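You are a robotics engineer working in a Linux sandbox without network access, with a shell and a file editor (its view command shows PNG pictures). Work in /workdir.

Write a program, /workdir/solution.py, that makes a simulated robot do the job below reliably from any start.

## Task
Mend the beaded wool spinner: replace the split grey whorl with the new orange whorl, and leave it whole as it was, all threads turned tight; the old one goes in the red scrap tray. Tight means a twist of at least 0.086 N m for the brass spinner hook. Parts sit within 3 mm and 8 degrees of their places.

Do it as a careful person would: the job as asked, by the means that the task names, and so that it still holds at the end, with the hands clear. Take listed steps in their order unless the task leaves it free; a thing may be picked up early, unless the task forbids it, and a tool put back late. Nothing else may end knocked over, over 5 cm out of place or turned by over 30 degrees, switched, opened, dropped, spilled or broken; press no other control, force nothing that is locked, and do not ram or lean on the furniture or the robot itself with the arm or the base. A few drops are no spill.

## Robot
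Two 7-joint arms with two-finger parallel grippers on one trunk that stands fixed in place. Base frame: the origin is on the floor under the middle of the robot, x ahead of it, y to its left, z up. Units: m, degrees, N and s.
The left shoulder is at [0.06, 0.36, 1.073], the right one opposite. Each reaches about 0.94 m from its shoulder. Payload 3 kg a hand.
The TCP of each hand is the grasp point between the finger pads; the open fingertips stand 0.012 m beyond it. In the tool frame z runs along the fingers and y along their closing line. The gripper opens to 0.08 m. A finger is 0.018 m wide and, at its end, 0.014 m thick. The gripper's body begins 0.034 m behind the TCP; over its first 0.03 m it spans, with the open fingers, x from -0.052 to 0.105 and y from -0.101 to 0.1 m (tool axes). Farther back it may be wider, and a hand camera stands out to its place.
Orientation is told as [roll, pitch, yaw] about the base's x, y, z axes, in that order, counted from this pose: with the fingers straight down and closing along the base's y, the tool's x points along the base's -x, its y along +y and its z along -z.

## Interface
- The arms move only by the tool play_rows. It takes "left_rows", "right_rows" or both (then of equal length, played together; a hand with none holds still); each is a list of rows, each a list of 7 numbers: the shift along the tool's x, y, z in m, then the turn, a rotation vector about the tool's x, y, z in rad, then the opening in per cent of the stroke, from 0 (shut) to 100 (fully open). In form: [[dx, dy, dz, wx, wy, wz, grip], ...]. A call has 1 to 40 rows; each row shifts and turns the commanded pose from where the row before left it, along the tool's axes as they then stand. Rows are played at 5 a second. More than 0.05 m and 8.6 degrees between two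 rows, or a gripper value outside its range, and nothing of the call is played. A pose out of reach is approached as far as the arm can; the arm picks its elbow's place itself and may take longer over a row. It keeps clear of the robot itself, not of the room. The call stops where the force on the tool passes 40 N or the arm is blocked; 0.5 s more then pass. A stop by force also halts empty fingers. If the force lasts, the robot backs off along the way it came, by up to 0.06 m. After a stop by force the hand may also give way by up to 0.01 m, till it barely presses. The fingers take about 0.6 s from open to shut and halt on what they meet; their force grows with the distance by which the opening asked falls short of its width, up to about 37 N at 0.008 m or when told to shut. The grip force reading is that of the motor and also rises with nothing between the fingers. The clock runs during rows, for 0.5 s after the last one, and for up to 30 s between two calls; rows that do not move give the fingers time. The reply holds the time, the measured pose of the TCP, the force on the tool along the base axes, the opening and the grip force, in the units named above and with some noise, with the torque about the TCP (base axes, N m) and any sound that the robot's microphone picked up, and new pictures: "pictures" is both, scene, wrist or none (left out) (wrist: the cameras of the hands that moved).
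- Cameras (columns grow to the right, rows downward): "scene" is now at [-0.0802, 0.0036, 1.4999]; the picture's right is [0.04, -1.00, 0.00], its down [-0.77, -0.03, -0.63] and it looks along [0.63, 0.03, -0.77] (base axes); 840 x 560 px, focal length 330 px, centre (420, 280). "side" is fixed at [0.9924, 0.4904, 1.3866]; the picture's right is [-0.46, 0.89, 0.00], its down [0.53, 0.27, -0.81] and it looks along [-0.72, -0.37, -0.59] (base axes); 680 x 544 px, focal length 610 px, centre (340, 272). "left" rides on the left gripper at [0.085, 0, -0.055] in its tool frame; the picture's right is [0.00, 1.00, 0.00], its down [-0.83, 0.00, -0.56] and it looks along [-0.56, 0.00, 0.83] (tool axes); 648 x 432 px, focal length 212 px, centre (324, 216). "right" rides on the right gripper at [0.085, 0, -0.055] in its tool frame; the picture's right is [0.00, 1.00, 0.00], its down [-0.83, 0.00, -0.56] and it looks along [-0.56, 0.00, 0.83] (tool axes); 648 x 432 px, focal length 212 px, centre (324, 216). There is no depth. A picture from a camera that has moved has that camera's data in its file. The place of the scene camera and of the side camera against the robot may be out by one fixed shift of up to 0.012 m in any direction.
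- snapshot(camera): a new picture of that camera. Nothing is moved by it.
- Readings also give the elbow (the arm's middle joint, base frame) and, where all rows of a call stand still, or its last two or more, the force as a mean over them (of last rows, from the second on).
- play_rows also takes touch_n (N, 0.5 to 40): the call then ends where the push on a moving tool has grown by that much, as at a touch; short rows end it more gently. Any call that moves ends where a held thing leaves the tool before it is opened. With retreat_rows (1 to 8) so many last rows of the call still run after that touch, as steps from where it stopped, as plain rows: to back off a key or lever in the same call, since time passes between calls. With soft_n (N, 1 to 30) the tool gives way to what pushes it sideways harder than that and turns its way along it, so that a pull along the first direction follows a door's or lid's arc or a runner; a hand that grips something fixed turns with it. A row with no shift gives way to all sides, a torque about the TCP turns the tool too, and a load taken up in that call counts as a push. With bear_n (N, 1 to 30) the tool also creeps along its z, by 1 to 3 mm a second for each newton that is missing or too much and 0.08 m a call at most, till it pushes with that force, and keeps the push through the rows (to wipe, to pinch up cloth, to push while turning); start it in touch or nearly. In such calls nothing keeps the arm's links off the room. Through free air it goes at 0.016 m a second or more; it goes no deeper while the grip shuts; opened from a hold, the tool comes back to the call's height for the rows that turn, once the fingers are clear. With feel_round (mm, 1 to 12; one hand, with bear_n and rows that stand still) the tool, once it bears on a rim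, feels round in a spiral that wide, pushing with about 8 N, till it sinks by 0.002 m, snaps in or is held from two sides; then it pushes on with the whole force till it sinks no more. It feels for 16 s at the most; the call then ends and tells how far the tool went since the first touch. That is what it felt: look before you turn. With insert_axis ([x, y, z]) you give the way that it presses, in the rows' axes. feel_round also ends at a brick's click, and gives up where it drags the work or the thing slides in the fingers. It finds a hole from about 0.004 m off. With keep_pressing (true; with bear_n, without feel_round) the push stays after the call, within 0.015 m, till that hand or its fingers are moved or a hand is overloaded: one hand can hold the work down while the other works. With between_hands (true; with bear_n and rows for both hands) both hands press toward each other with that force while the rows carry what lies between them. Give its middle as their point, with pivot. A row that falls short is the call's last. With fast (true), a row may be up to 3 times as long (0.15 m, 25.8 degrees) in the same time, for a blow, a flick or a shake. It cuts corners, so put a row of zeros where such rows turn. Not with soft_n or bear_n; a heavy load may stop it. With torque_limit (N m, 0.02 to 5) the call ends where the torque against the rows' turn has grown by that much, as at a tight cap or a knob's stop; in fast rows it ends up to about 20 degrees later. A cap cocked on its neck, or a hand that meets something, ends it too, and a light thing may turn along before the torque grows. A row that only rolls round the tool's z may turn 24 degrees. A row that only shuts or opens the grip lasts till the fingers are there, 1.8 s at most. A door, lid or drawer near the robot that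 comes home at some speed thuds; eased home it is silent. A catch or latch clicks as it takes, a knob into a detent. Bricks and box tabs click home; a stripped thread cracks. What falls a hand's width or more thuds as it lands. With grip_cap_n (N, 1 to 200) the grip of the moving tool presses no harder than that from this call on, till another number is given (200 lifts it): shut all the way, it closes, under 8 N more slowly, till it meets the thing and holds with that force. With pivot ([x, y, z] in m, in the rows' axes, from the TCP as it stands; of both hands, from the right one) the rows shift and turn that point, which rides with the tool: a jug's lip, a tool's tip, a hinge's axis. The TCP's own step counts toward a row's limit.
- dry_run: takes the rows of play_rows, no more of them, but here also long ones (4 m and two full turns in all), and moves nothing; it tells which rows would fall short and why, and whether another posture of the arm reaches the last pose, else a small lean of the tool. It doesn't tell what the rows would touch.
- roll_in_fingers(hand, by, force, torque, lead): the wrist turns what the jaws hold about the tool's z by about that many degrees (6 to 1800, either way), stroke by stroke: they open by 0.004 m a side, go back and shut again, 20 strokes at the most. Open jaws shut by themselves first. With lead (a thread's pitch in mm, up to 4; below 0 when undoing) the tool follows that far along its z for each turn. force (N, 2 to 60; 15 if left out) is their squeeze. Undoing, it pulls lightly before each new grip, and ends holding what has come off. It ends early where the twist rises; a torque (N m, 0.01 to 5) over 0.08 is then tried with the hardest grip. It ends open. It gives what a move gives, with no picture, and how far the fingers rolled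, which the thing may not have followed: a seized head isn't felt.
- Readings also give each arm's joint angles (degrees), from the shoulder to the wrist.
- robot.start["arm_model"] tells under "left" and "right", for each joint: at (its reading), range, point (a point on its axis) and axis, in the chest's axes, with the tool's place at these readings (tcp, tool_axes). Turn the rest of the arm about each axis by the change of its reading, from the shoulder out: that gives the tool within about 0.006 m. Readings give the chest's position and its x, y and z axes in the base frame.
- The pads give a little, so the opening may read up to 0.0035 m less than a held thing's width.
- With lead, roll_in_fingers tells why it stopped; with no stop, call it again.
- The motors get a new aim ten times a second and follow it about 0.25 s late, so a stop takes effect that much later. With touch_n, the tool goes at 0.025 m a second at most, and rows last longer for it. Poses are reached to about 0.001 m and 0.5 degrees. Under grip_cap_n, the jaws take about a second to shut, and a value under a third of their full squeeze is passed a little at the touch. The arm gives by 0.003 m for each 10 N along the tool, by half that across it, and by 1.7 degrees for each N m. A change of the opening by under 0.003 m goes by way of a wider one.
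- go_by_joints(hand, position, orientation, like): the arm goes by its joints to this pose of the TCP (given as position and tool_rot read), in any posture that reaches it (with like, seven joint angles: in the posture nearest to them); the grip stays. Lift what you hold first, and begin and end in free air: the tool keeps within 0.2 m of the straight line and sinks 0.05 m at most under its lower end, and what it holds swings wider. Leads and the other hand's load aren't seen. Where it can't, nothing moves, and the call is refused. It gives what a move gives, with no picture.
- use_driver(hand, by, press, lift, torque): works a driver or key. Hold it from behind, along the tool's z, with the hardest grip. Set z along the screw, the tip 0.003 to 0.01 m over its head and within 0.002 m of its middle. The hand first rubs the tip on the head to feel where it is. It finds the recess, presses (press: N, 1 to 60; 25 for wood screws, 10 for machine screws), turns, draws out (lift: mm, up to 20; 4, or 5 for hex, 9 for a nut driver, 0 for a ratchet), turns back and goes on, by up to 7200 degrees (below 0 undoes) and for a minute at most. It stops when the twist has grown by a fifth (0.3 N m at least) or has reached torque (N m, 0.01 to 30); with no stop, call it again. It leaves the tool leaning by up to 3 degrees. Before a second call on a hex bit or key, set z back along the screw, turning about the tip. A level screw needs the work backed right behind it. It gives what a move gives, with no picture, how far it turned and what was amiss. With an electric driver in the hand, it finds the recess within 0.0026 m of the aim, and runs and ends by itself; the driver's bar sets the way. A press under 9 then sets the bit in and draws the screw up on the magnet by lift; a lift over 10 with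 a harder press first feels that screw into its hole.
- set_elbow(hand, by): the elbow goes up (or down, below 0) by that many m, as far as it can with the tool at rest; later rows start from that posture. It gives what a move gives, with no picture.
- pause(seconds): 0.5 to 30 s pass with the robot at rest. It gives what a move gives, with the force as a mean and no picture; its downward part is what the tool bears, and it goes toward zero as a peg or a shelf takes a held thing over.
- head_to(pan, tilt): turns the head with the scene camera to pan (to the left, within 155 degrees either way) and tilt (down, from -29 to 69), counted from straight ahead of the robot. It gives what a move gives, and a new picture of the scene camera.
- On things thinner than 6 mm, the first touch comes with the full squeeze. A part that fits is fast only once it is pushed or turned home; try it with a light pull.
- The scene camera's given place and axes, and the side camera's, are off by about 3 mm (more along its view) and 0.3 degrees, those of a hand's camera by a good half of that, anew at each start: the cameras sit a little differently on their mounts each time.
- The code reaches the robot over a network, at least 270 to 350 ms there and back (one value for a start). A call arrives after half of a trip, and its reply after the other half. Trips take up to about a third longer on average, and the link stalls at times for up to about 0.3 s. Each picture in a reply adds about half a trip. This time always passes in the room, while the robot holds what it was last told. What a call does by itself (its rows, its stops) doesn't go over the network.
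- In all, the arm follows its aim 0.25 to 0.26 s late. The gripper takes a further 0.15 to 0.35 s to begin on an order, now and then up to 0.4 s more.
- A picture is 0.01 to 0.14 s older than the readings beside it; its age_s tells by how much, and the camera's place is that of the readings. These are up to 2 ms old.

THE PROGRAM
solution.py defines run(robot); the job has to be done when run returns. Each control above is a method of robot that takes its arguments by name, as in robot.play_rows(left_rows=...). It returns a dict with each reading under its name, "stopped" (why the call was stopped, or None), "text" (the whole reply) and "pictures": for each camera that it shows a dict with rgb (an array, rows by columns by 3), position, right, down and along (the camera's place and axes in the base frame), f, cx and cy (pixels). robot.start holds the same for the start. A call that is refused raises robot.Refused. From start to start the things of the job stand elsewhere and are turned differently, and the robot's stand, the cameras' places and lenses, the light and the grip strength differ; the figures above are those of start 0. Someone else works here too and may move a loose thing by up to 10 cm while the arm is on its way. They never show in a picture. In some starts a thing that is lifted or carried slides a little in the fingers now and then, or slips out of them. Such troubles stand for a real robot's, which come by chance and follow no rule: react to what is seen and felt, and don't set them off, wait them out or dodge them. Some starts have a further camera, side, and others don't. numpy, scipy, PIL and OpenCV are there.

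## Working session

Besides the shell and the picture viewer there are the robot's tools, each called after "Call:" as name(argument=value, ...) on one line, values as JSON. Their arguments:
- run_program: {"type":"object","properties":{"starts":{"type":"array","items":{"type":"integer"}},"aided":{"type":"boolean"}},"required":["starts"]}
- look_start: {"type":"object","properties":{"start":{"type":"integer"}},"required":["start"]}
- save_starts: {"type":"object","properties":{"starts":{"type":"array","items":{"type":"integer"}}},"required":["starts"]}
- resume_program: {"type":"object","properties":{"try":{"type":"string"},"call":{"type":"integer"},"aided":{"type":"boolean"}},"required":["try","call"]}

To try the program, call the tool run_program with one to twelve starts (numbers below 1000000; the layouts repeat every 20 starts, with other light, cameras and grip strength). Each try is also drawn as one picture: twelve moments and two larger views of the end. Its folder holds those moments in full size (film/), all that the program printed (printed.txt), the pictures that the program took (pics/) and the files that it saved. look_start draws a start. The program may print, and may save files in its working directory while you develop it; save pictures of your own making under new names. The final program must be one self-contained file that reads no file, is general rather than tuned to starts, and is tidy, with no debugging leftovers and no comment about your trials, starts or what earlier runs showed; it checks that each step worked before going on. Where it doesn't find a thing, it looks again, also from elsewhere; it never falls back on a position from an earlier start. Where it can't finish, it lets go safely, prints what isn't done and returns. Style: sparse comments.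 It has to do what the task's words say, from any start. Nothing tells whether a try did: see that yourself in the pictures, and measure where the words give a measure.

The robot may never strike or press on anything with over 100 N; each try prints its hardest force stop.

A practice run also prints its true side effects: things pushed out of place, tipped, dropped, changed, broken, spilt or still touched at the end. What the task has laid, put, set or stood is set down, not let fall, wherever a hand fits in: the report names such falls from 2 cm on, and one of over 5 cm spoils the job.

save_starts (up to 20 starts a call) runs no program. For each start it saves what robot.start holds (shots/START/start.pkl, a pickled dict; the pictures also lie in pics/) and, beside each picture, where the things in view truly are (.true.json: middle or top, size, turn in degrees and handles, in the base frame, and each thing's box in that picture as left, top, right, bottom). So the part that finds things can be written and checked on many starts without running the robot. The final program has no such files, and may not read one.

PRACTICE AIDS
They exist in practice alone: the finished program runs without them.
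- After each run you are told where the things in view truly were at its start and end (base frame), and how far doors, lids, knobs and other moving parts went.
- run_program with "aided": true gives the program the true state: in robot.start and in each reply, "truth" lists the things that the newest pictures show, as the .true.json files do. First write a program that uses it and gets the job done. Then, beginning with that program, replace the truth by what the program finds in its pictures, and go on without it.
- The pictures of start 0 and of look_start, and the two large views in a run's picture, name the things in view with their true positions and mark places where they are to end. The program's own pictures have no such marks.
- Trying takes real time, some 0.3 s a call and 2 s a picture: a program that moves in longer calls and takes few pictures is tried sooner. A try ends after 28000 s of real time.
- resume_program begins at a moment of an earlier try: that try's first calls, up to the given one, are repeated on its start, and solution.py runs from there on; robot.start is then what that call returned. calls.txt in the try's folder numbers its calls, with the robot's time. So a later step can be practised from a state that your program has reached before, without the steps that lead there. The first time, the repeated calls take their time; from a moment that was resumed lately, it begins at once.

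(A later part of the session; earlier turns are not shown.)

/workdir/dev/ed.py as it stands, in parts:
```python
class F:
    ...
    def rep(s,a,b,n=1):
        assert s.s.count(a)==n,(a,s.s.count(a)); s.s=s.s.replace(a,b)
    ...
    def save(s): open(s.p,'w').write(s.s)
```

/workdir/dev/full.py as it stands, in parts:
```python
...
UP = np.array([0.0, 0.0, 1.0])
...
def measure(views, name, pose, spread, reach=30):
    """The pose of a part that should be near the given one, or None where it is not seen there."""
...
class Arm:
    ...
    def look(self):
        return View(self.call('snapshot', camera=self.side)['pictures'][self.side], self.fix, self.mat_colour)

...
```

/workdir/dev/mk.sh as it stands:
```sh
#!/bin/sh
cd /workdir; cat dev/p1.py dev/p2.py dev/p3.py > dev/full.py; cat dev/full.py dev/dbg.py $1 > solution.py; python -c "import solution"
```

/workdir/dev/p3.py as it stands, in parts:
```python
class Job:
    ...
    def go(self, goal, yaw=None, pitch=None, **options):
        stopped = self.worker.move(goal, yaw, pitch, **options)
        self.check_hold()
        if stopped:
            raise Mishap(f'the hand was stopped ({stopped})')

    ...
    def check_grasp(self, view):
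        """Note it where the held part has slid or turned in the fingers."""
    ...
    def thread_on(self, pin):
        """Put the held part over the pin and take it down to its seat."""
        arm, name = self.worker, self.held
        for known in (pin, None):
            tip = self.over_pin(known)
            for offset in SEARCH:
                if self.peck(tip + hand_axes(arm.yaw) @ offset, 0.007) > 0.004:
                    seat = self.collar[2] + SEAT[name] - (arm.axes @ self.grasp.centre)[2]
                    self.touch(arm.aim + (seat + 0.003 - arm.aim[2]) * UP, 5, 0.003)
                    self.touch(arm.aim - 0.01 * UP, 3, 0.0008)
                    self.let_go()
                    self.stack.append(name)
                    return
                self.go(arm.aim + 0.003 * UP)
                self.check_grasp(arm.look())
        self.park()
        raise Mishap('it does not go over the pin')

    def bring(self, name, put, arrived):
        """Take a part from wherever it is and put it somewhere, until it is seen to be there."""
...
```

```bash
cd /workdir && sed -n 290,430p dev/p3.py
```

```text
            raise Mishap('the fingers did not close on it')
        self.note_grasp(name, pose)

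    def note_grasp(self, name, pose):
        view = self.worker.look()
        if name not in WHORLS:
            pose = measure([view], name, pose, (0.0003, 0.0003, 0.00005, 0.003), reach=3) or pose
        self.held, self.grasp, self.bumps = name, self.in_hand(pose), []
        if self.loose.pop(name, None) and name in WHORLS:
            self.check_grasp(view)

    def in_hand(self, pose):
        arm = self.worker
        return Pose((pose.centre - arm.position) @ arm.axes * [1, 0, 1], unit(pose.axis @ arm.axes * [1, 0, 1]))

    def check_grasp(self, view):
        """Note it where the held part has slid or turned in the fingers."""
        if not self.held:
            return
        arm, whorl = self.worker, self.held in WHORLS
        pose = Pose(arm.position + arm.axes @ self.grasp.centre, arm.axes @ self.grasp.axis)
        if whorl:
            seen = held_whorl(view, pose, arm.axes[:, 1])
        else:
            seen = measure([view], self.held, pose, (0.0002, 0.0002, 0.004, 0.003), reach=25)
        if seen:
            centre, axis = self.in_hand(seen)
            slide = centre - self.grasp.centre
            share = 1 if np.linalg.norm(slide) > 0.0025 else 0.5 * whorl
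            self.grasp = Pose(self.grasp.centre + share * slide, axis if whorl else self.grasp.axis)

    def draw_off(self, name, pose):
        """Lift the top part off the spindle."""
        arm = self.worker
        arm.jaws(2 * RADIUS[name] + 0.014)
        goal = pose.centre + DEPTH * UP
        self.travel(goal + 0.002 * UP, arm.yaw)
        arm.settle(goal)
        self.close_on(name, pose)
        if self.touch(arm.aim + (self.collar[2] + SEAT['pin'] + 0.012 - pose.centre[2]) * UP, 8, 0.004):
            self.let_go()
            raise Mishap('it does not come off the pin')
        self.stack.remove(name)

    def plan_grip(self, name, pose):
        """Yaw, pitch, opening and the part's place in the hand, or None where there is no room.

        A fallen part is taken across its axis with the hand aslant, so that it can be stood up."""
        anywhere, upright = np.arange(0, 360, 10), pose.axis[2] > 0.9
        if upright:
            ways = [([0], anywhere)] * (name == 'hook')
        else:
            ways = [([pitch], np.array([bearing(pose.axis) + 180 * (pitch < 0)]))
                    for pitch in (HIGHEST, LOWEST, 30, -18, 15)]
        ways.append(([0, -6, -12, -18, 10, 20, 30, HIGHEST] + [-25, LOWEST] * (name not in WHORLS), anywhere))
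        for play, higher, least in ((0.014, 0, 0.003), (0.008, 0, 0.001), (0.008, 0.003, 0.001)):
            opening = 2 * RADIUS[name] + play
            for pitches, yaws in ways:
                holds = {pitch: low_grip(pitch, (HALF if upright else RADIUS[name]) - higher) for pitch in pitches}
                yaw, pitch, room = self.plan(pose.centre, holds, opening, [name], yaws)
                if room > least:
                    return yaw, pitch, opening, holds[pitch]
        return None

    def close_in(self, name, pose, offset, distance, views):
        """Measure the part again, and bring the hand up to that distance from it."""
        arm = self.worker
        views.append(arm.look())
        pose = measure(views, 'bore' if name in WHORLS else name, pose, (0.01, 0.01, 0.004, 0.003), reach=14)
        if pose is None:
            raise Mishap('it is no longer where it was seen')
        if distance and self.touch(pose.centre - arm.aim_axes @ (offset + distance * UP), 6, 0.04):
            self.bumps += [arm.position + arm.axes @ [0, side * (arm.opening / 2 + 0.007), 0.012] for side in (-1, 1)]
            raise Mishap('the hand met something on the way')
        return pose

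    def pick_up(self, name, pose):
        """Take a part from the table, measuring it on the way in."""
        views = []
        for _ in range(3):
            way = self.plan_grip(name, pose)
            if way is None:
                self.work_with(self.holder)
                way, self.bumps, views = self.plan_grip(name, pose), [], []
                if way is None:
                    raise Mishap('there is no room for the hand')
                self.survey()
            arm, (yaw, pitch, opening, offset) = self.worker, way
            self.travel(pose.centre - hand_axes(yaw, pitch) @ (offset + 0.11 * UP), yaw, pitch)
            arm.jaws(opening)
            pose = self.close_in(name, pose, offset, 0.03, views)
            pose = self.close_in(name, pose, offset, 0, views)
            expected, pose = pose.axis, Pose(pose.centre, UP if name in WHORLS else lie_of(views, name, pose.centre))
            if abs(pose.axis @ expected) > 0.95:
                break
        pose = self.close_in(name, pose, offset, 0.003, views)
        pose = self.close_in(name, pose, offset, 0, views)
        arm.settle(pose.centre - arm.aim_axes @ offset)
        self.close_on(name, pose)
        self.go(arm.aim + 0.006 * UP, step=0.003)

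    def level_pitch(self):
        """The hand's pitch at which the held part is upright."""
        return float(np.degrees(np.arctan2(self.grasp.axis[0], -self.grasp.axis[2])))

    def let_go(self, gap=0.01):
        self.held = None
        self.worker.jaws(min(self.worker.width + gap, 0.08))

    def set_down(self, centre, gap=0.01):
        """Lower the held part from just over its place until it rests, and let go."""
        arm = self.worker
        goal = centre - arm.aim_axes @ self.grasp.centre
        if not self.touch(goal + 0.008 * UP, 3, 0.01):
            arm.settle(goal + 0.008 * UP, MM)
            if not self.touch(arm.aim - 0.025 * UP, 2, 0.0008):
                raise Mishap('there is nothing under it')
        if arm.position[2] > goal[2] + 0.008:
            raise Mishap('something is in the way')
        self.loose[self.held] = Pose(centre, UP)
        self.let_go(gap)
        self.go(arm.aim - 0.02 * arm.aim_axes[:, 2], step=0.008)

    def park(self):
        """Stand the held part on a free spot of the mat."""
        arm, name = self.worker, self.held
        pitch = float(np.clip(self.level_pitch(), LOWEST, HIGHEST))
        for least in (0.007, 0.003):
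            for spot in self.free_spots[::3]:
                centre = spot + HALF * UP
                yaw, _, room = self.plan(centre, {pitch: self.grasp.centre}, 2 * RADIUS[name] + 0.01, [name])
                if room > least:
                    self.travel(centre - hand_axes(yaw, pitch) @ (self.grasp.centre + 0.06 * UP), yaw, pitch)
                    view = arm.look()
                    self.check_grasp(view)
                    if view.sample(np.float32(view.mask('mat')), spot + lathe([(4, 0), (12, 0)])[None]).mean() > 0.6:
                        return self.set_down(centre)
                    break
            self.survey()
        raise Mishap('there is no free spot for it')
```

```bash
cd /workdir && cat dev/p1.py
```

```text
"""Mend the beaded wool spinner: one hand steadies the shaft, the other swaps the whorl."""
from collections import namedtuple
from functools import partial
from itertools import combinations, product

import cv2
import numpy as np
from scipy.optimize import least_squares
from scipy.spatial.transform import Rotation

MM = 0.001
UP = np.array([0.0, 0.0, 1.0])
LEVEL = np.array([1.0, 1.0, 0.0])
DOWN = np.diag([-1.0, 1.0, -1.0])

Pose = namedtuple('Pose', 'centre axis')


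def lathe(profile):
    """Points of a turned body about its middle, from (radius, height) pairs in mm."""
    angles = np.linspace(0, 2 * np.pi, 48, endpoint=False)
    return MM * np.array([[r * np.cos(a), r * np.sin(a), z] for r, z in profile for a in angles])


BEAD = lathe([(np.sqrt(9.55 ** 2 - z ** 2), z) for z in np.linspace(-7, 7, 11)])
WHORL = lathe([(20, -7), (26.3, -5.7), (27.1, -2), (27.1, 2), (26.3, 5.7), (20, 7)])
SHAPE = dict(grey=WHORL, orange=WHORL, purple=BEAD, pink=BEAD,
             hook=lathe([(8.2, -7), (8.8, -6.4), (8.8, 3.6), (3.4, 7.5)]),
             pin=lathe([(2.9, -7), (2.9, -1.2), (2.2, 0)]), bore=lathe([(3.25, 6.4)]))
WHORLS, BEADS = ('grey', 'orange'), ('purple', 'pink')
PARTS = *WHORLS, *BEADS, 'hook'
GROOVES = lathe([(14, 7), (20.1, 7)])
WIRE = lathe([(1, 8), (1, 12), (4, 15), (4, 21), (1, 24)])
FOOT = lathe([(26, 0), (12, 44)])
RADIUS = {name: points[:, 0].max() for name, points in SHAPE.items()}
HALF = 7 * MM
TITLE = dict(grey='split grey whorl', orange='new orange whorl', purple='purple bead', pink='pink bead',
             hook='brass hook', tray='red scrap tray')

# Heights over the collar that the whorl rests on.
SEAT = dict(grey=7 * MM, orange=7 * MM, purple=21 * MM, pink=35 * MM, hook=49 * MM, pin=49 * MM)
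MAT = -0.115
HOVER = 0.098
WORK_RADIUS = 0.36
ON_PIN = 0.008

MAT_AREA = 0.288 * 0.178
TRAY_SIDE, TRAY_HEIGHT = 0.09, 0.022
PITCH = 1 * MM
# The twist at which turning stops, with a margin over the 0.086 N m that counts as tight.
TIGHT = 0.135
TRIES = 10

# How far beyond the TCP a part's middle is gripped; the fingertips then end just over its foot.
DEPTH = 7 * MM
# A part that sits more askew than this in the fingers is set down and taken anew.
LEAN = dict(hook=3)
LOWEST, HIGHEST = -32, 44
HOOK_OPENING = 0.027
FLANGE = 0.209
SEARCH = MM * np.array([(0, 0, 0), (0, 0, 0), (1.5, 0, 0), (-1.5, 0, 0), (0, 1.2, 0), (0, -1.2, 0),
                        (3, 0, 0), (-3, 0, 0)])
SIDE_POSTURE = [10, 50, 15, 110, 105, 72, 17]

# Direction (degrees) and distance from white in the plane of log(R/G), log(B/G), then brightness against the mat.
COLOUR = dict(purple=[42, 80, 0.35, 2, 0.2, 9], pink=[9, 38, 0.3, 0.8, 0.5, 9], tray=[-12, 7, 0.36, 2, 0.3, 9],
              orange=[[-54, -28, 0.46, 1.5, 0.9, 9], [-57, -34, 0.6, 1.5, 0.25, 9]],
              hook=[-88, -57, 0.45, 3, 0.25, 9], pin=[-88, -55, 0.45, 3, 0.25, 9],
              grey=[-70, -30, 0.085, 0.2, 0.4, 1.6], mat=[-45, -24, 0.2, 0.31, 0.55, 1.35])
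MAT_TINT = np.exp([0.2, 0.0, -0.14])


class Mishap(Exception):
    """A step went wrong but can be tried again."""


class FellShort(Mishap):
    """The arm could not take the pose that it was told."""


class Unfinished(Exception):
    """The job cannot be carried on."""


def unit(vector):
    return vector / np.linalg.norm(vector)


def heading(degrees):
    return np.array([np.cos(np.radians(degrees)), np.sin(np.radians(degrees)), 0.0])


def bearing(vector):
    return np.degrees(np.arctan2(vector[1], vector[0]))


def wrap(degrees):
    return (degrees + 180) % 360 - 180


def span(vector):
    return np.hypot(vector[..., 0], vector[..., 1])


def hand_axes(yaw, pitch=0.0):
    """Tool axes; the camera stands opposite the yaw's heading, and a positive pitch raises it."""
    return Rotation.from_euler('ZY', [yaw, pitch], degrees=True).as_matrix() @ DOWN


def across(axis):
    """Rows: two directions square to the axis, then the axis."""
    side = unit(np.cross(axis, [0.31, 0.95, 0.05]))
    return np.array([side, np.cross(axis, side), axis])


def disc(radius):
    return cv2.getStructuringElement(cv2.MORPH_ELLIPSE, (2 * radius + 1, 2 * radius + 1))


class View:
    """A picture with its camera."""

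    def __init__(self, picture, fix=np.zeros(6), mat=None):
        self.rgb = np.asarray(picture['rgb'], np.float32)
        self.f = picture['f']
        self.middle = np.array([picture['cx'], picture['cy']]) - 0.5
        self.given = np.array(picture['position']), np.array([picture[k] for k in ('right', 'down', 'along')])
        self.correct(fix)
        if mat is None:
            bright = self.rgb[self.rgb.min(2) > np.percentile(self.rgb.min(2), 85)]
            mat = 0.55 * MAT_TINT * np.median(bright, axis=0)
        balanced = (self.rgb + 4) * MAT_TINT / (mat + 4)
        chroma = np.log(balanced[..., [0, 2]] / balanced[..., [1]])
        self.hue = np.degrees(np.arctan2(chroma[..., 1], chroma[..., 0]))
        self.strength = span(chroma)
        self.brightness = self.rgb.max(2) / mat.max()
        self.shade = np.log(self.rgb.sum(2) + 12)
        self.masks = {'bore': np.uint8(cv2.morphologyEx(self.shade, cv2.MORPH_BLACKHAT, disc(8)) > 0.55)}

    def correct(self, fix):
        position, axes = self.given
        self.position = position + fix[:3] @ axes
        self.axes = Rotation.from_rotvec(fix[3:]).as_matrix() @ axes

    def project(self, points):
        local = (points - self.position) @ self.axes.T
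        return self.middle + self.f * local[..., :2] / np.maximum(local[..., 2:], 0.01)

    def ray(self, pixels):
        flat = (pixels - self.middle) / self.f
        return np.concatenate([flat, np.ones_like(flat[..., :1])], -1) @ self.axes

    def on_level(self, pixels, z):
        ray = self.ray(pixels)
        return self.position + ray * (z - self.position[2]) / np.minimum(ray[..., 2:], -0.01)

    def mask(self, name):
        if name not in self.masks:
            values = np.dstack([self.hue, self.strength, self.brightness])
            bounds = np.reshape(COLOUR[name], (-1, 3, 2)).swapaxes(1, 2)
            inside = [np.all((values > low) & (values < high), 2) for low, high in bounds]
            self.masks[name] = np.uint8(np.any(inside, 0))
        return self.masks[name]

    def sample(self, image, points):
        """The image's values at a grid of points in the room."""
        pixels = np.float32(self.project(points))
        return cv2.remap(image, pixels[..., 0], pixels[..., 1], cv2.INTER_LINEAR)

    def blobs(self, name, least=6):
        """Centres and areas of the patches of a colour, the largest first."""
        _, _, stats, centres = cv2.connectedComponentsWithStats(self.mask(name))
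        found = [(c, a) for c, a in zip(centres[1:], stats[1:, cv2.CC_STAT_AREA]) if a >= least]
        return sorted(found, key=lambda blob: -blob[1])

    def hull(self, points):
        return cv2.convexHull(self.project(points).astype(np.float32))

    def match(self, model, pose, reach):
        """The shift in pixels that lays the model best on its colours, and how well each part then agrees."""
        hulls = [self.hull(pose.centre + points @ across(pose.axis)) for _, points in model]
        x, y, width, height = cv2.boundingRect(np.vstack(hulls))
        corner, size = np.array([x - 4, y - 4]), np.array([width + 8, height + 8])
        if size.max() > 400 or np.any(np.abs(corner + size / 2 - self.middle) > self.middle + reach):
            return np.zeros(2), np.zeros(len(model))
        window = np.float32([[1, 0, reach - corner[0]], [0, 1, reach - corner[1]]])
        covered = np.zeros(size[::-1], np.uint8)
        scores = []
        for (name, _), hull in zip(model, hulls):
            inside = cv2.fillConvexPoly(np.zeros_like(covered), np.int32((hull - corner) * 16), 1, shift=4)
            inside &= 1 - covered
            covered |= inside
            around = cv2.dilate(inside, disc(3)) - inside
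            template = np.float32(inside / max(inside.sum(), 1) - around / max(around.sum(), 1))
            seen = cv2.warpAffine(np.float32(self.mask(name)), window, tuple(int(n) for n in size + 2 * reach))
            scores.append(cv2.matchTemplate(seen, template, cv2.TM_CCORR))
        x, y = cv2.minMaxLoc(sum(scores))[3]
        return np.array([x - reach, y - reach]), np.array([score[y, x] for score in scores])

    def edges(self, model, pose, shift, reach):
        """Points on the model's outline, the edges found near them, and the outline's normals."""
        frame = across(pose.axis)
        steps = np.arange(-reach - 1, reach + 1.01, 0.25)
        found, above = [], []
        for name, points in model:
            pixels = self.project(pose.centre + points @ frame)
            order = cv2.convexHull(pixels.astype(np.float32), returnPoints=False)[:, 0]
            order = np.append(order, order[0])
            run = np.append(0, np.cumsum(span(np.diff(pixels[order], axis=0))))
            at = np.linspace(0, run[-1], 64, endpoint=False)
            rim = np.stack([np.interp(at, run, points[order, i]) for i in range(3)], 1)
            outline = self.project(pose.centre + rim @ frame)
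            tangent = np.roll(outline, -1, 0) - np.roll(outline, 1, 0)
            normal = tangent[:, ::-1] * [1, -1] / span(tangent)[:, None]
            normal *= np.sign(np.sum((outline - outline.mean(0)) * normal))
            probe = np.float32((outline + shift)[:, None] + steps[:, None] * normal[:, None])
            line = cv2.remap(self.rgb, probe[..., 0], probe[..., 1], cv2.INTER_LINEAR, borderMode=cv2.BORDER_REPLICATE)
            change, offsets = np.linalg.norm(line[:, 6:] - line[:, :-6], axis=2), steps[3:-3]
            best = offsets[np.argmax(change * np.exp(-0.5 * (offsets / reach) ** 2), 1)]
            change = change * (np.abs(offsets - best[:, None]) <= 1)
            weight = np.clip(change - 0.6 * change.max(1, keepdims=True), 0, None) + 1e-9
            offset = weight @ offsets / weight.sum(1)
            good = (change.max(1) > 10) & (np.abs(offset) < reach - 0.3)
            if name == 'pin':
                good &= rim[:, 2] > points[:, 2].min() + 0.1 * MM
            for hull in above:
                good &= np.array([cv2.pointPolygonTest(hull, tuple(p), True) < -2.5 for p in outline.tolist()])
            above.append(self.hull(pose.centre + points @ frame))
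            found.append((rim[good], (outline + shift + offset[:, None] * normal)[good], normal[good]))
        return [np.vstack(column) for column in zip(*found)]


def fit(views, shifts, model, pose, spread, calibrate=False):
    """Lay the model's outline on the edges in the views; spread is how far x, y, z and the tilt may be out.

    Returns the pose, the share of the outline that lies on edges, and the correction of the camera."""
    frame = across(pose.axis)
    prior = np.array([*spread, spread[3]] + calibrate * (3 * [2.5 * MM] + 3 * [0.003]))

    def posed(x):
        if calibrate:
            for view in views:
                view.correct(x[5:] * prior[5:])
        change = x[:5] * prior[:5]
        return Pose(pose.centre + change[:3], unit(pose.axis + change[3:] @ frame[:2]))

    def misses(x):
        now = posed(x)
        return np.concatenate([np.sum((view.project(now.centre + rim @ across(now.axis)) - edge) * normal, 1)
                               for view, (rim, edge, normal) in zip(views, marks)])

    def residuals(x):
        miss = misses(x)
        return np.append(np.sign(miss) * soft * np.sqrt(np.log1p((miss / soft) ** 2)), x)

    x = np.zeros(len(prior))
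    for reach, soft in ((3.5, 3.0), (2.5, 0.6), (2.0, 0.4)):
        marks = [view.edges(model, posed(x), shift, reach) for view, shift in zip(views, shifts)]
        shifts = [np.zeros(2)] * len(views)
        x = least_squares(residuals, x, max_nfev=20).x
    share = np.sum(np.abs(misses(x)) < 0.8) / (64 * len(views) * len(model))
    return posed(x), share, x[5:] * prior[5:]


def measure(views, name, pose, spread, reach=30):
    """The pose of a part that should be near the given one, or None where it is not seen there."""
    model = [(name, SHAPE[name])]
    shifts, scores = zip(*(view.match(model, pose, reach) for view in views))
    if np.min(scores) < 0.3:
        return None
    return fit(views, shifts, model, pose, spread)[0]


def agreed(views, name, pose):
    """The place on the pose's level where all views show the part; a single one may be misled by its like."""
    model, centre = [(name, SHAPE[name])], pose.centre
    guesses = [pose._replace(centre=view.on_level(view.project(centre) + view.match(model, pose, reach)[0], centre[2]))
               for view in views for reach in (10, 40)]
    return max(guesses, key=lambda guess: min(view.match(model, guess, 3)[1][0] for view in views))


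def held_whorl(view, pose, hinge):
    """A whorl's pose by its bore and the grooves round it; it may have slid, or turned about the hinge."""
    height = SHAPE['bore'][0, 2]
    bore = pose.centre + height * pose.axis
    pixel = view.project(bore) + view.match([('bore', SHAPE['bore'])], pose, 22)[0]
    rays = view.ray(pixel + np.mgrid[-1:1.1:0.5, -1:1.1:0.5].reshape(2, -1).T)
    depths = (bore - view.position) @ view.axes[2] + MM * np.arange(-9, 9, 0.5)
    bores = view.position + np.vstack([depth * rays for depth in depths])
    lines = np.clip(cv2.GaussianBlur(view.shade, (0, 0), 1.5) - view.shade, -0.06, 0.06)
    poses = []
    for turn in np.radians(np.arange(-26, 27)):
        axis = Rotation.from_rotvec(turn * hinge).apply(pose.axis)
        centres = bores - height * axis
        darkness = view.sample(lines, centres[:, None] + GROOVES @ across(axis)).mean(1)
        poses.append((darkness.max(), turn, Pose(centres[darkness.argmax()], axis)))
    darkness, _, pose = max(poses)
    return pose if darkness > 0.014 else None


def lie_of(views, name, centre):
    """The axis of a bead or the hook on the table, which may have fallen over."""
    def agreement(view, axis):
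        model, unseen = [(name, SHAPE[name])], 0.0
        facing = axis @ unit(view.position - centre)
        if name == 'hook':
            model.append((name, WIRE))
        elif abs(facing) > 0.25:
            model.insert(0, ('bore', SHAPE['bore'] * np.sign(facing)))
        else:
            unseen = 0.3
        return view.match(model, Pose(centre, axis), 6)[1].sum() + unseen

    tilts = np.radians([90] if name == 'hook' else [55, 72, 88])
    axes = [UP] + [np.sin(tilt) * heading(turn) + np.cos(tilt) * UP for tilt in tilts for turn in range(0, 360, 10)]
    return max(axes, key=lambda axis: sum(agreement(view, axis) for view in views))


def commonest(colours):
    """The colour that most of the samples share, whatever their brightness."""
    tints = np.log(colours[:, [0, 2]] / colours[:, [1]])
    alike = span(tints[:, None] - tints) < 0.03
    return np.median(colours[alike[alike.sum(1).argmax()]], axis=0)


def stack_model(names):
    return [(name, SHAPE[name] + SEAT[name] * UP) for name in reversed(names)]


def crossing(views, pixels):
    """The point nearest to the rays through these pixels."""
    rays = [unit(view.ray(pixel)) for view, pixel in zip(views, pixels)]
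    squares = [np.eye(3) - np.outer(ray, ray) for ray in rays]
    return np.linalg.lstsq(sum(squares), sum(s @ view.position for s, view in zip(squares, views)), rcond=None)[0]


def find_beads(views):
    """The purple bead that has the pink one just over it, or None."""
    purple = [[centre for centre, _ in view.blobs('purple', 3)[:8]] for view in views]
    best, best_score = None, 2.0
    for i, j in combinations(range(len(views)), 2):
        for a in purple[i]:
            for b in purple[j]:
                point = crossing((views[i], views[j]), (a, b))
                rays = [unit(point - views[k].position) for k in (i, j)]
                in_front = 0.2 < point[0] < 1.0 and abs(point[1]) < 0.7 and 0.5 < point[2] < 1.2
                if not in_front or rays[0] @ rays[1] > 0.98:
                    continue
                seen = []
                for view, centres in zip(views, purple):
                    slack = view.f * 0.016 / np.linalg.norm(point - view.position) + 2
                    near = [c for c in centres if span(c - view.project(point)) < slack]
                    if near:
                        over = near[0] + view.project(point + 2 * HALF * UP) - view.project(point)
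                        pink = cv2.getRectSubPix(np.float32(view.mask('pink')), (7, 7), tuple(over.tolist())).mean()
                        seen.append((view, near[0], 1 + min(pink, 0.4)))
                score = sum(weight for _, _, weight in seen)
                if score > best_score:
                    best, best_score = crossing(*list(zip(*seen))[:2]), score
    return best
```

```bash
cd /workdir && cat dev/p2.py; cat dev/dbg.py; cat dev/ed.py
```

```text
def tray_pose(view, centre, reach):
    """The tray's middle and turn, and how well they agree with the picture."""
    corners = [(x * (half - 0.004 * (k == 0)), y * (half - 0.004 * (k == 1)), z)
               for half, z in ((TRAY_SIDE / 2, TRAY_HEIGHT / 2), (TRAY_SIDE / 2 - 0.002, -TRAY_HEIGHT / 2))
               for x in (-1, 1) for y in (-1, 1) for k in (0, 1)]
    results = []
    for turn in range(0, 90, 3):
        points = Rotation.from_euler('z', turn, degrees=True).apply(corners) @ across(UP).T
        shift, score = view.match([('tray', points)], Pose(centre, UP), reach)
        results.append((view.on_level(view.project(centre) + shift, centre[2]), turn, score[0]))
    return max(results, key=lambda result: result[2])


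def hand_clearance(position, axes, opening, balls):
    """The least gap between balls (x, y, z, radius) and a hand that comes in along its fingers."""
    half = opening / 2
    # Middle and half width in x, the same in |y|, and the front face in z.
    blocks = np.array([(0, 0.009, half + 0.005, 0.009, 0.012), (0, 0.011, half + 0.014, 0.013, -0.01),
                       (0, 0.022, 0, 0.102, -0.034), (0, 0.029, 0, 0.102, -0.06), (0, 0.045, 0, 0.09, -0.1),
                       (-0.04, 0.013, 0, 0.02, -0.04), (0.06, 0.048, 0, 0.018, -0.047)])
    x, y, z = ((balls[:, :3] - position) @ axes).T[..., None]
    outside = np.maximum([np.abs(x - blocks[:, 0]) - blocks[:, 1], np.abs(np.abs(y) - blocks[:, 2]) - blocks[:, 3],
                          z - blocks[:, 4]], 0)
    return np.min(np.linalg.norm(outside, axis=0) - balls[:, 3:])


def low_grip(pitch, height):
    """Where in the hand a part is whose middle stands so high, when the fingertips just clear the table."""
    up = hand_axes(0, pitch)[2]
    return (0.012 * up[2] - 0.009 * abs(up[0]) - 0.002 + height) * up


class Arm:
    """One arm, and the pose that it was last told to take."""

    def __init__(self, robot, readings, side):
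        self.robot, self.readings, self.side = robot, readings, side
        self.sign = 1 if side == 'left' else -1
        self.shoulder = np.add(readings['chest position'], readings['arm_model'][side]['point'][0])
        self.opening = min(self.width, 0.08)
        self.fix, self.mat_colour = np.zeros(6), None
        self.take_reading(0.0)

    @property
    def position(self):
        return np.array(self.readings[self.side + '_position'])

    @property
    def axes(self):
        return Rotation.from_euler('xyz', self.readings[self.side + '_tool_rot'], degrees=True).as_matrix() @ DOWN

    @property
    def width(self):
        return self.readings[self.side + '_gripper_width']

    def take_reading(self, near_yaw):
        self.aim, self.aim_axes = self.position, self.axes
        self.yaw = near_yaw + wrap(bearing(self.aim_axes[:, 1]) - 90 - near_yaw)
        fingers = self.aim_axes[:, 2]
        self.pitch = np.degrees(np.arctan2(-fingers @ heading(self.yaw), -fingers[2]))

    def yaw_range(self, point):
        """The lowest and highest yaw that the wrist allows over this point."""
        return sorted(bearing(point - self.shoulder) + self.sign * np.array([-192, 102]))

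    def wrist(self, position, axes):
        flange = position - FLANGE * axes[:, 2]
        inward = self.shoulder - flange
        return flange + 0.088 * unit(inward - (inward @ axes[:, 2]) * axes[:, 2])

    def overreach(self, position, axes):
        return np.linalg.norm(self.wrist(position, axes) - self.shoulder) - 0.711

    def pulled_in(self, point):
        """The point, or one nearer to the shoulder that the upright hand reaches with ease."""
        return point - heading(bearing(point - self.shoulder)) * max(self.overreach(point, DOWN) + 0.02, 0)

    def rest_place(self):
        return np.array([0.3, self.sign * 0.48, 1.15])

    def call(self, name, **arguments):
        reply = getattr(self.robot, name)(**arguments)
        self.readings.update(reply)
        return reply

    def look(self):
        return View(self.call('snapshot', camera=self.side)['pictures'][self.side], self.fix, self.mat_colour)

    def move(self, goal, yaw=None, pitch=None, step=0.04, turn=7.5, **options):
        """Go straight to a pose; tells why the arm was stopped, if it was."""
        start = np.array([*self.aim, self.yaw, self.pitch])
        end = np.array([*goal, self.yaw if yaw is None else yaw, self.pitch if pitch is None else pitch])
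        count = int(max(np.linalg.norm((end - start)[:3]) / step, span((end - start)[3:]) / turn)) + 1
        path = np.linspace(start, end, count + 1)[1:]
        for first in range(0, count, 40):
            rows, from_yaw = [], self.yaw
            for point in path[first:first + 40]:
                axes = hand_axes(*point[3:])
                rows.append([*(point[:3] - self.aim) @ self.aim_axes,
                             *Rotation.from_matrix(self.aim_axes.T @ axes).as_rotvec()])
                self.aim, self.aim_axes, self.yaw, self.pitch = point[:3], axes, point[3], point[4]
            stopped = self.play(rows, (from_yaw + self.yaw) / 2, **options)
            if stopped:
                return stopped
        return None

    def play(self, rows, near_yaw, **options):
        rows = [[*map(float, row), float(self.opening / 0.0008)] for row in rows]
        reply = self.call('play_rows', **{self.side + '_rows': rows}, **options)
        astray = (np.linalg.norm(self.position - self.aim) > 0.012
                  or Rotation.from_matrix(self.axes.T @ self.aim_axes).magnitude() > 0.09)
        if reply['stopped'] or astray or 'out of reach' in reply['text']:
            self.take_reading(near_yaw)
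            if not reply['stopped']:
                raise FellShort('the hand fell short of its place')
        return reply['stopped']

    def spin(self, by, lead=0.0, turn=24, about=np.zeros(3), **options):
        """Roll the upright hand about a point between its fingers, rising by the lead for each turn to the left."""
        count = int(abs(by) / turn) + 1
        roll = Rotation.from_euler('z', -by / count, degrees=True)
        shift = about - roll.apply(about) - UP * lead * by / 360 / count
        self.yaw += by
        for _ in range(count):
            self.aim, self.aim_axes = self.aim + self.aim_axes @ shift, self.aim_axes @ roll.as_matrix()
        return self.play([[*shift, *roll.as_rotvec()]] * count, self.yaw - by / 2, **options)

    def settle(self, goal, within=0.5 * MM):
        """Close in on a point by the measured pose."""
        for gain in (0.9, 0.7, 0.6, 0.5, 0.5):
            miss = goal - self.position
            if span(miss) < within and abs(miss[2]) < 1.4 * within:
                break
            if np.linalg.norm(miss) > 0.01:
                raise Mishap('the hand does not get to its place')
            self.move(self.aim + gain * miss)

    def jaws(self, opening, force=200):
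        self.opening = opening
        self.play([[0] * 6], self.yaw, grip_cap_n=force)

    def swing(self, position, yaw, pitch, like):
        """Change to another posture through free air."""
        self.call('go_by_joints', hand=self.side, position=position.tolist(),
                  orientation=[0.0, float(pitch), float(wrap(yaw))], like=like)
        self.take_reading(yaw)


# ---- practice-only tracing
import time as _time, pickle as _pickle, functools as _ft, traceback as _tb
np.set_printoptions(suppress=True, precision=4, linewidth=220)
_S = dict(calls=0, pics=0, truth={}, job=None, t0=_time.time())
_KEY = dict(hook='brass spinner hook', pink='pink spinner bead', purple='purple spinner bead', grey='split grey whorl',
            orange='new orange whorl', tray='red scrap tray', shaft='spinner shaft', board='brown mending board')
import builtins as _b
def print(*a):
    t = ' '.join(map(str, a))
    with open('log.txt', 'a') as f: f.write(t + '\n')
    if t.startswith(('Stopped', 'Traceback', 'The spinner', '\ncalls', 'While')) or 'Error' in t: _b.print(t[-400:])
def _fmt(x):
    if isinstance(x, Pose): return f'P({x.centre} {np.degrees(x.axis[:2]).round(1)})'
    if isinstance(x, str): return x[:18]
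    if isinstance(x, float): return f'{x:.4f}'
    if isinstance(x, (tuple, list)) and len(x) < 6: return '(' + ','.join(_fmt(a) for a in x) + ')'
    if callable(x): return getattr(x, '__name__', '?')
    return str(x)[:70]
def _truth(*names):
    return ' '.join(f"[{n} {t['centre']} y{t['yaw']} t{t['tilt']}]" for n in names for t in [_S['truth'].get(_KEY.get(n))] if t)
class _Tap:
    def __init__(s, r): s._r = r; s.start = r.start; s.Refused = r.Refused
    def __getattr__(s, name):
        def f(**k):
            r = getattr(s._r, name)(**k); _S['calls'] += 1
            if name == 'snapshot':
                _S['pics'] += 1
                j = _S['job']
                if 'truth' in r:
                    new = {t['name']: t for t in r['truth']}
                    for n, full in _KEY.items():
                        if full in new:
                            old = _S.setdefault('seen', {}).get(n); c = np.array(new[full]['centre']); _S['seen'][n] = c
                            if n == j.held:
                                w = j.worker; loc = (c - w.position) @ w.axes - (0.008 * j.grasp.axis if n == 'hook' else 0) - j.grasp.centre
                                if np.abs(loc).max() > 0.0014 or new[full]['tilt'] > 2: print(f"  !! #{_S['calls']} in hand {n} off {(loc*1e3).round(1)} tilt {new[full]['tilt']} pitch {w.pitch:.0f} w {w.width}")
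                                _S['seen'][n] = None
                            elif old is not None and np.linalg.norm(c - old) > 0.006: print(f"  !! #{_S['calls']} {n} moved {old} -> {c} tilt {new[full]['tilt']}")
                    _S['truth'] = new
                if SAVE: _pickle.dump(dict(pictures=r['pictures'], truth=r.get('truth'), fix=j.worker.fix, mat=j.worker.mat_colour, collar=j.collar, held=j.held, grasp=j.grasp and tuple(j.grasp),
                                  readings={a: b for a, b in {**j.readings, **r}.items() if a.startswith(('left_', 'right_'))}), open(f"q{_S['calls']:04d}.pkl", 'wb'))
            if r.get('stopped') and 'torque' not in r['stopped']:
                s_ = 'left' if 'left_rows' in k else 'right'; j = _S['job']; A_ = Rotation.from_euler('xyz', r[s_ + '_tool_rot'], degrees=True).as_matrix() @ DOWN
                print(f"  ## #{_S['calls']} stop {s_} {r['stopped'][:60]} p {r[s_+'_position']} rot {r[s_+'_tool_rot']} F_tool {(np.array(r[s_+'_contact_force']) @ A_).round(1)} M_tool {(np.array(r[s_+'_moment']) @ A_).round(2)} collar_tool {(j.collar - r[s_+'_position']) @ A_} up_tool {A_[2]}")
            x = [l[:130] for l in r['text'].split('\n') if not l.startswith(('left_', 'right_', 'chest', 'head', 'time')) and 'joints allow' not in l and 'stops so far' not in l]
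            if name != 'snapshot' and x and not (len(x) == 1 and ('as much as was asked' in x[0] or 'amount asked' in x[0]) and QUIET):
                print(f"  !! #{_S['calls']} t{r.get('time')} {name} {x}")
            return r
        return f
def _trace(cls, name, before=False):
    g = getattr(cls, name)
    @_ft.wraps(g)
    def f(self, *a, **k):
        if before: print(f"#{_S['calls']} t{self.readings['time']} > {name}({','.join(_fmt(x) for x in a)})")
        if name in CHECKPOINT: _pickle.dump(_state(self), open(f"state{_S['calls']:04d}.pkl", 'wb'))
        r = g(self, *a, **k); w = self.worker
        extra = ''
        if name in ('sight', 'find', 'note_grasp'): extra = _truth(a[0] if a[0] != 'pin' else 'shaft')
        if name == 'sight': extra += f' collar {self.collar[:2]}' + (f' grasp {self.grasp.centre*1e3}' if self.held else '')
        if name == 'note_grasp': extra += f' grasp {self.grasp.centre*1e3} lp {self.level_pitch():.1f} w {w.width}'
        if name == 'survey': extra = str({n: p.centre[:2].round(3).tolist() for n, p in self.loose.items()}) + f' tray {_fmt(self.tray)} spots {len(self.free_spots)}'
        if name == 'calibrate': extra = f'{self.collar} fix {w.fix*1e3} mat {w.mat_colour}'
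        if name == 'peck': extra = f'off {((w.position + w.axes @ (self.grasp.centre - HALF*self.grasp.axis) - a[0])*1e3).round(1)} F {self.readings[w.side+"_contact_force"]}'
        if name == 'stroke': extra = f'yaw {w.yaw:.1f} p {w.position} w {w.width} F {self.readings[w.side+"_contact_force"]} M {self.readings[w.side+"_moment"]}'
        if name == 'comes_off': extra = f'z {w.position[2]} holder {self.holder.position} F {self.readings[w.side+"_contact_force"]}'
        if name == 'steady': extra = f'p {self.holder.position} w {self.holder.width} F {self.readings[self.holder.side+"_contact_force"]}'
        if name == 'survey': r0 = r; print(f"  #{_S['calls']} survey {extra} seen {list(r)}"); return r
        if not before or extra: print(f"  #{_S['calls']} {name}({','.join(_fmt(x) for x in a[:3])}) -> {_fmt(r)} {extra}")
        return r
    setattr(cls, name, f)
def _state(j):
    d = {k: v for k, v in j.__dict__.items() if k not in ('robot', 'readings', 'worker', 'holder', 'main')}
    d['loose'] = {n: tuple(p) for n, p in j.loose.items()}; d['grasp'] = j.grasp and tuple(j.grasp)
    return d, [{k: v for k, v in a.__dict__.items() if k not in ('robot', 'readings')} for a in (j.worker, j.holder)], {k: v for k, v in j.readings.items() if k not in ('pictures', 'truth')}
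def _restore(robot, blob):
    d, arms, readings = _pickle.loads(blob)
    robot.start = {**readings, **robot.start}
    j = Job(robot); j.__dict__.update(d); j.loose = {n: Pose(*p) for n, p in j.loose.items()}; j.grasp = j.grasp and Pose(*j.grasp)
    j.main = j.worker; j.worker.fix = d.get('fix'); j.worker.mat_colour = d.get('mat_colour')
    j.worker.__dict__.update(arms[0]); j.holder.__dict__.update(arms[1]); return j
SAVE, QUIET, RESUME = True, True, None
CHECKPOINT = ('unscrew', 'bring', 'tighten', 'screw_on', 'thread_on')
for _n in ('bring', 'straighten', 'unscrew', 'screw_on', 'tighten', 'park', 'scrap', 'thread_on', 'pick_up', 'draw_off'): _trace(Job, _n, True)
for _n in ('sight', 'survey', 'calibrate', 'note_grasp', 'peck', 'stroke', 'steady', 'comes_off', 'tray_plan', 'plan_grip'): _trace(Job, _n)
_lie = lie_of
def lie_of(views, name, centre):
    a = _lie(views, name, centre); print(f"  #{_S['calls']} lie {name} tilt {np.degrees(np.arccos(a[2])):.0f} az {bearing(a):.0f} {_truth(name)} views {len(views)}"); return a
_init = Job.__init__
def _new_init(self, robot): _init(self, robot); _S['job'] = self
Job.__init__ = _new_init
_run = run
def run(robot):
    try:
        if RESUME: _S['calls'] = RESUME[0]; RESUME[2](_restore(_Tap(robot), RESUME[1]))
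        else: _run(_Tap(robot))
    except Exception: print(_tb.format_exc()[-900:])
    print('\n'.join(_S.get('notes', [])) + '\ncalls', _S['calls'], 'pics', _S['pics'], 'sim', _S['job'].readings['time'], 'real', round(_time.time() - _S['t0']))
class F:
    def __init__(s,p): s.p=p; s.s=open(p).read()
    def rep(s,a,b,n=1):
        assert s.s.count(a)==n,(a,s.s.count(a)); s.s=s.s.replace(a,b)
    def between(s,a,b,new):
        i=s.s.index(a); j=s.s.index(b,i+1) if b else len(s.s); s.s=s.s[:i]+new+s.s[j:]
    def save(s): open(s.p,'w').write(s.s)
```

```bash
cd /workdir && diff dev/p3_v6.bak dev/p3.py; diff dev/p1_v6.bak dev/p1.py; diff dev/p2_v6.bak dev/p2.py; cat dev/p1_v6.bak dev/p2_v6.bak dev/p3_v6.bak | md5sum; ls runs | tail -15
```

```text
296c296
<             pose = measure([view], name, pose, (0.003, 0.003, 0.0002, 0.003)) or pose
---
>             pose = measure([view], name, pose, (0.0003, 0.0003, 0.00005, 0.003), reach=3) or pose
314c314
<             seen = measure([view], self.held, pose, [0.003] * 4, reach=25)
---
>             seen = measure([view], self.held, pose, (0.0002, 0.0002, 0.004, 0.003), reach=25)
470,472c470,472
<     def find_pin(self):
<         arm = self.worker
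<         pitch = self.level_pitch()
---
>     def over_pin(self, pin):
>         """Carry the held part up to the pin, which is measured anew unless it is seen at the given pose."""
>         arm, pitch = self.worker, self.level_pitch()
474,476c474,483
<         yaw = min(np.arange(low, high, 10), key=lambda yaw: abs(yaw - arm.yaw) + 1e5 * max(
<             arm.overreach(self.collar + HOVER * UP + 0.02 * heading(yaw), hand_axes(yaw, pitch)) + 0.01, 0))
<         pin = self.sight('pin', yaw, pitch)
---
>         places = {yaw: self.collar + HOVER * UP + 0.02 * heading(yaw) for yaw in np.arange(low, high, 10)}
>         yaw = min(places, key=lambda yaw: (max(arm.overreach(places[yaw], hand_axes(yaw, pitch)), -0.01),
>                                            abs(yaw - arm.yaw)))
>         if pin:
>             self.travel(places[yaw], yaw, pitch)
>             view = arm.look()
>             self.check_grasp(view)
>             if view.match([('pin', SHAPE['pin'])], pin, 2)[1][0] < 0.3:
>                 pin = None
>         pin = pin or self.sight('pin', yaw, pitch)
479c486,487
<         self.go(arm.aim, pitch=self.level_pitch())
---
>         if abs(self.level_pitch() - arm.pitch) > 1:
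>             self.go(arm.aim, pitch=self.level_pitch())
492c500
<     def thread_on(self):
---
>     def thread_on(self, pin):
495,496c503,504
<         for _ in range(2):
<             tip = self.find_pin()
---
>         for known in (pin, None):
>             tip = self.over_pin(known)
505a514
>                 self.check_grasp(arm.look())
524a534,541
>     def put_on(self, name):
>         """Measure the pin with the hand still empty, so that the part hangs over the spindle only briefly."""
>         pin = None
>         if not self.held:
>             self.work_with(self.main)
>             pin = self.sight('pin')
>         self.bring(name, partial(self.thread_on, pin), self.is_seated)
> 
719,722c736
<         def bring(name, put, arrived):
<             return lambda: self.bring(name, put, arrived)
< 
<         lay_in_tray = bring('grey', self.scrap, self.is_scrapped)
---
>         lay_in_tray = partial(self.bring, 'grey', self.scrap, self.is_scrapped)
724c738
<                 *[(f'take off the {TITLE[name]}', bring(name, self.park, self.is_off))
---
>                 *[(f'take off the {TITLE[name]}', partial(self.bring, name, self.park, self.is_off))
727,729c741,742
<                 *[(f'put on the {TITLE[name]}', bring(name, self.thread_on, self.is_seated))
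<                   for name in ('orange', 'purple', 'pink')],
<                 ('screw on the hook', bring('hook', self.screw_on, self.is_seated)),
---
>                 *[(f'put on the {TITLE[name]}', partial(self.put_on, name)) for name in ('orange', 'purple', 'pink')],
>                 ('screw on the hook', partial(self.bring, 'hook', self.screw_on, self.is_seated)),
ffd7a30d4faf351331f164e1ce51c7a7  -
033_start120
034_start120
035_start120
036_start200
036_start201
036_start202
036_start203
036_start204
036_start205
036_start206
036_start207
036_start208
036_start209
036_start210
036_start211
```

```bash
cd /workdir && cp dev/p3.py dev/p3_draft_unused.bak && cp dev/p3_v6.bak dev/p3.py && cat > /tmp/e.py <<'EOF'
import sys; sys.path.insert(0,'dev')
from ed import F
f=F('dev/p3.py')
f.rep("pose = measure([view], name, pose, (0.003, 0.003, 0.0002, 0.003)) or pose",
      "pose = measure([view], name, pose, (0.0003, 0.0003, 0.00005, 0.003), reach=3) or pose")
f.rep("seen = measure([view], self.held, pose, [0.003] * 4, reach=25)",
      "seen = measure([view], self.held, pose, (0.0002, 0.0002, 0.004, 0.003), reach=25)")
f.rep("""                self.go(arm.aim + 0.003 * UP)
""","""                self.go(arm.aim + 0.003 * UP)
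                self.check_grasp(arm.look())
""")
f.rep("""        def bring(name, put, arrived):
            return lambda: self.bring(name, put, arrived)

        lay_in_tray = bring('grey', self.scrap, self.is_scrapped)
""","""        def bring(name, put, arrived):
            return partial(self.bring, name, put, arrived)

        lay_in_tray = bring('grey', self.scrap, self.is_scrapped)
""")
f.save()
EOF
python /tmp/e.py && diff dev/p3_v6.bak dev/p3.py; sh dev/mk.sh && echo built; sed -n '/def find_pin/,/def bring/p' dev/p3.py
```

```text
296c296
<             pose = measure([view], name, pose, (0.003, 0.003, 0.0002, 0.003)) or pose
---
>             pose = measure([view], name, pose, (0.0003, 0.0003, 0.00005, 0.003), reach=3) or pose
314c314
<             seen = measure([view], self.held, pose, [0.003] * 4, reach=25)
---
>             seen = measure([view], self.held, pose, (0.0002, 0.0002, 0.004, 0.003), reach=25)
505a506
>                 self.check_grasp(arm.look())
720c721
<             return lambda: self.bring(name, put, arrived)
---
>             return partial(self.bring, name, put, arrived)
built
    def find_pin(self):
        arm = self.worker
        pitch = self.level_pitch()
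        low, high = arm.yaw_range(self.collar)
        yaw = min(np.arange(low, high, 10), key=lambda yaw: abs(yaw - arm.yaw) + 1e5 * max(
            arm.overreach(self.collar + HOVER * UP + 0.02 * heading(yaw), hand_axes(yaw, pitch)) + 0.01, 0))
        pin = self.sight('pin', yaw, pitch)
        if pin is None:
            raise Mishap('the pin is not seen')
        self.go(arm.aim, pitch=self.level_pitch())
        return pin.centre

    def peck(self, tip, depth):
        """Lower the held part gently over the pin; tells how far under its tip the part's foot got."""
        arm = self.worker
        foot = self.grasp.centre - HALF * self.grasp.axis
        goal = tip + 0.002 * UP - arm.aim_axes @ foot
        self.touch(goal + MM * UP, 3, 0.01)
        arm.settle(goal, 0.4 * MM)
        self.touch(arm.aim - (depth + 0.002) * UP, 2.5, 0.0005)
        return tip[2] - (arm.position + arm.axes @ foot)[2]

    def thread_on(self):
        """Put the held part over the pin and take it down to its seat."""
        arm, name = self.worker, self.held
        for _ in range(2):
            tip = self.find_pin()
            for offset in SEARCH:
                if self.peck(tip + hand_axes(arm.yaw) @ offset, 0.007) > 0.004:
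                    seat = self.collar[2] + SEAT[name] - (arm.axes @ self.grasp.centre)[2]
                    self.touch(arm.aim + (seat + 0.003 - arm.aim[2]) * UP, 5, 0.003)
                    self.touch(arm.aim - 0.01 * UP, 3, 0.0008)
                    self.let_go()
                    self.stack.append(name)
                    return
                self.go(arm.aim + 0.003 * UP)
                self.check_grasp(arm.look())
        self.park()
        raise Mishap('it does not go over the pin')

    def bring(self, name, put, arrived):
```

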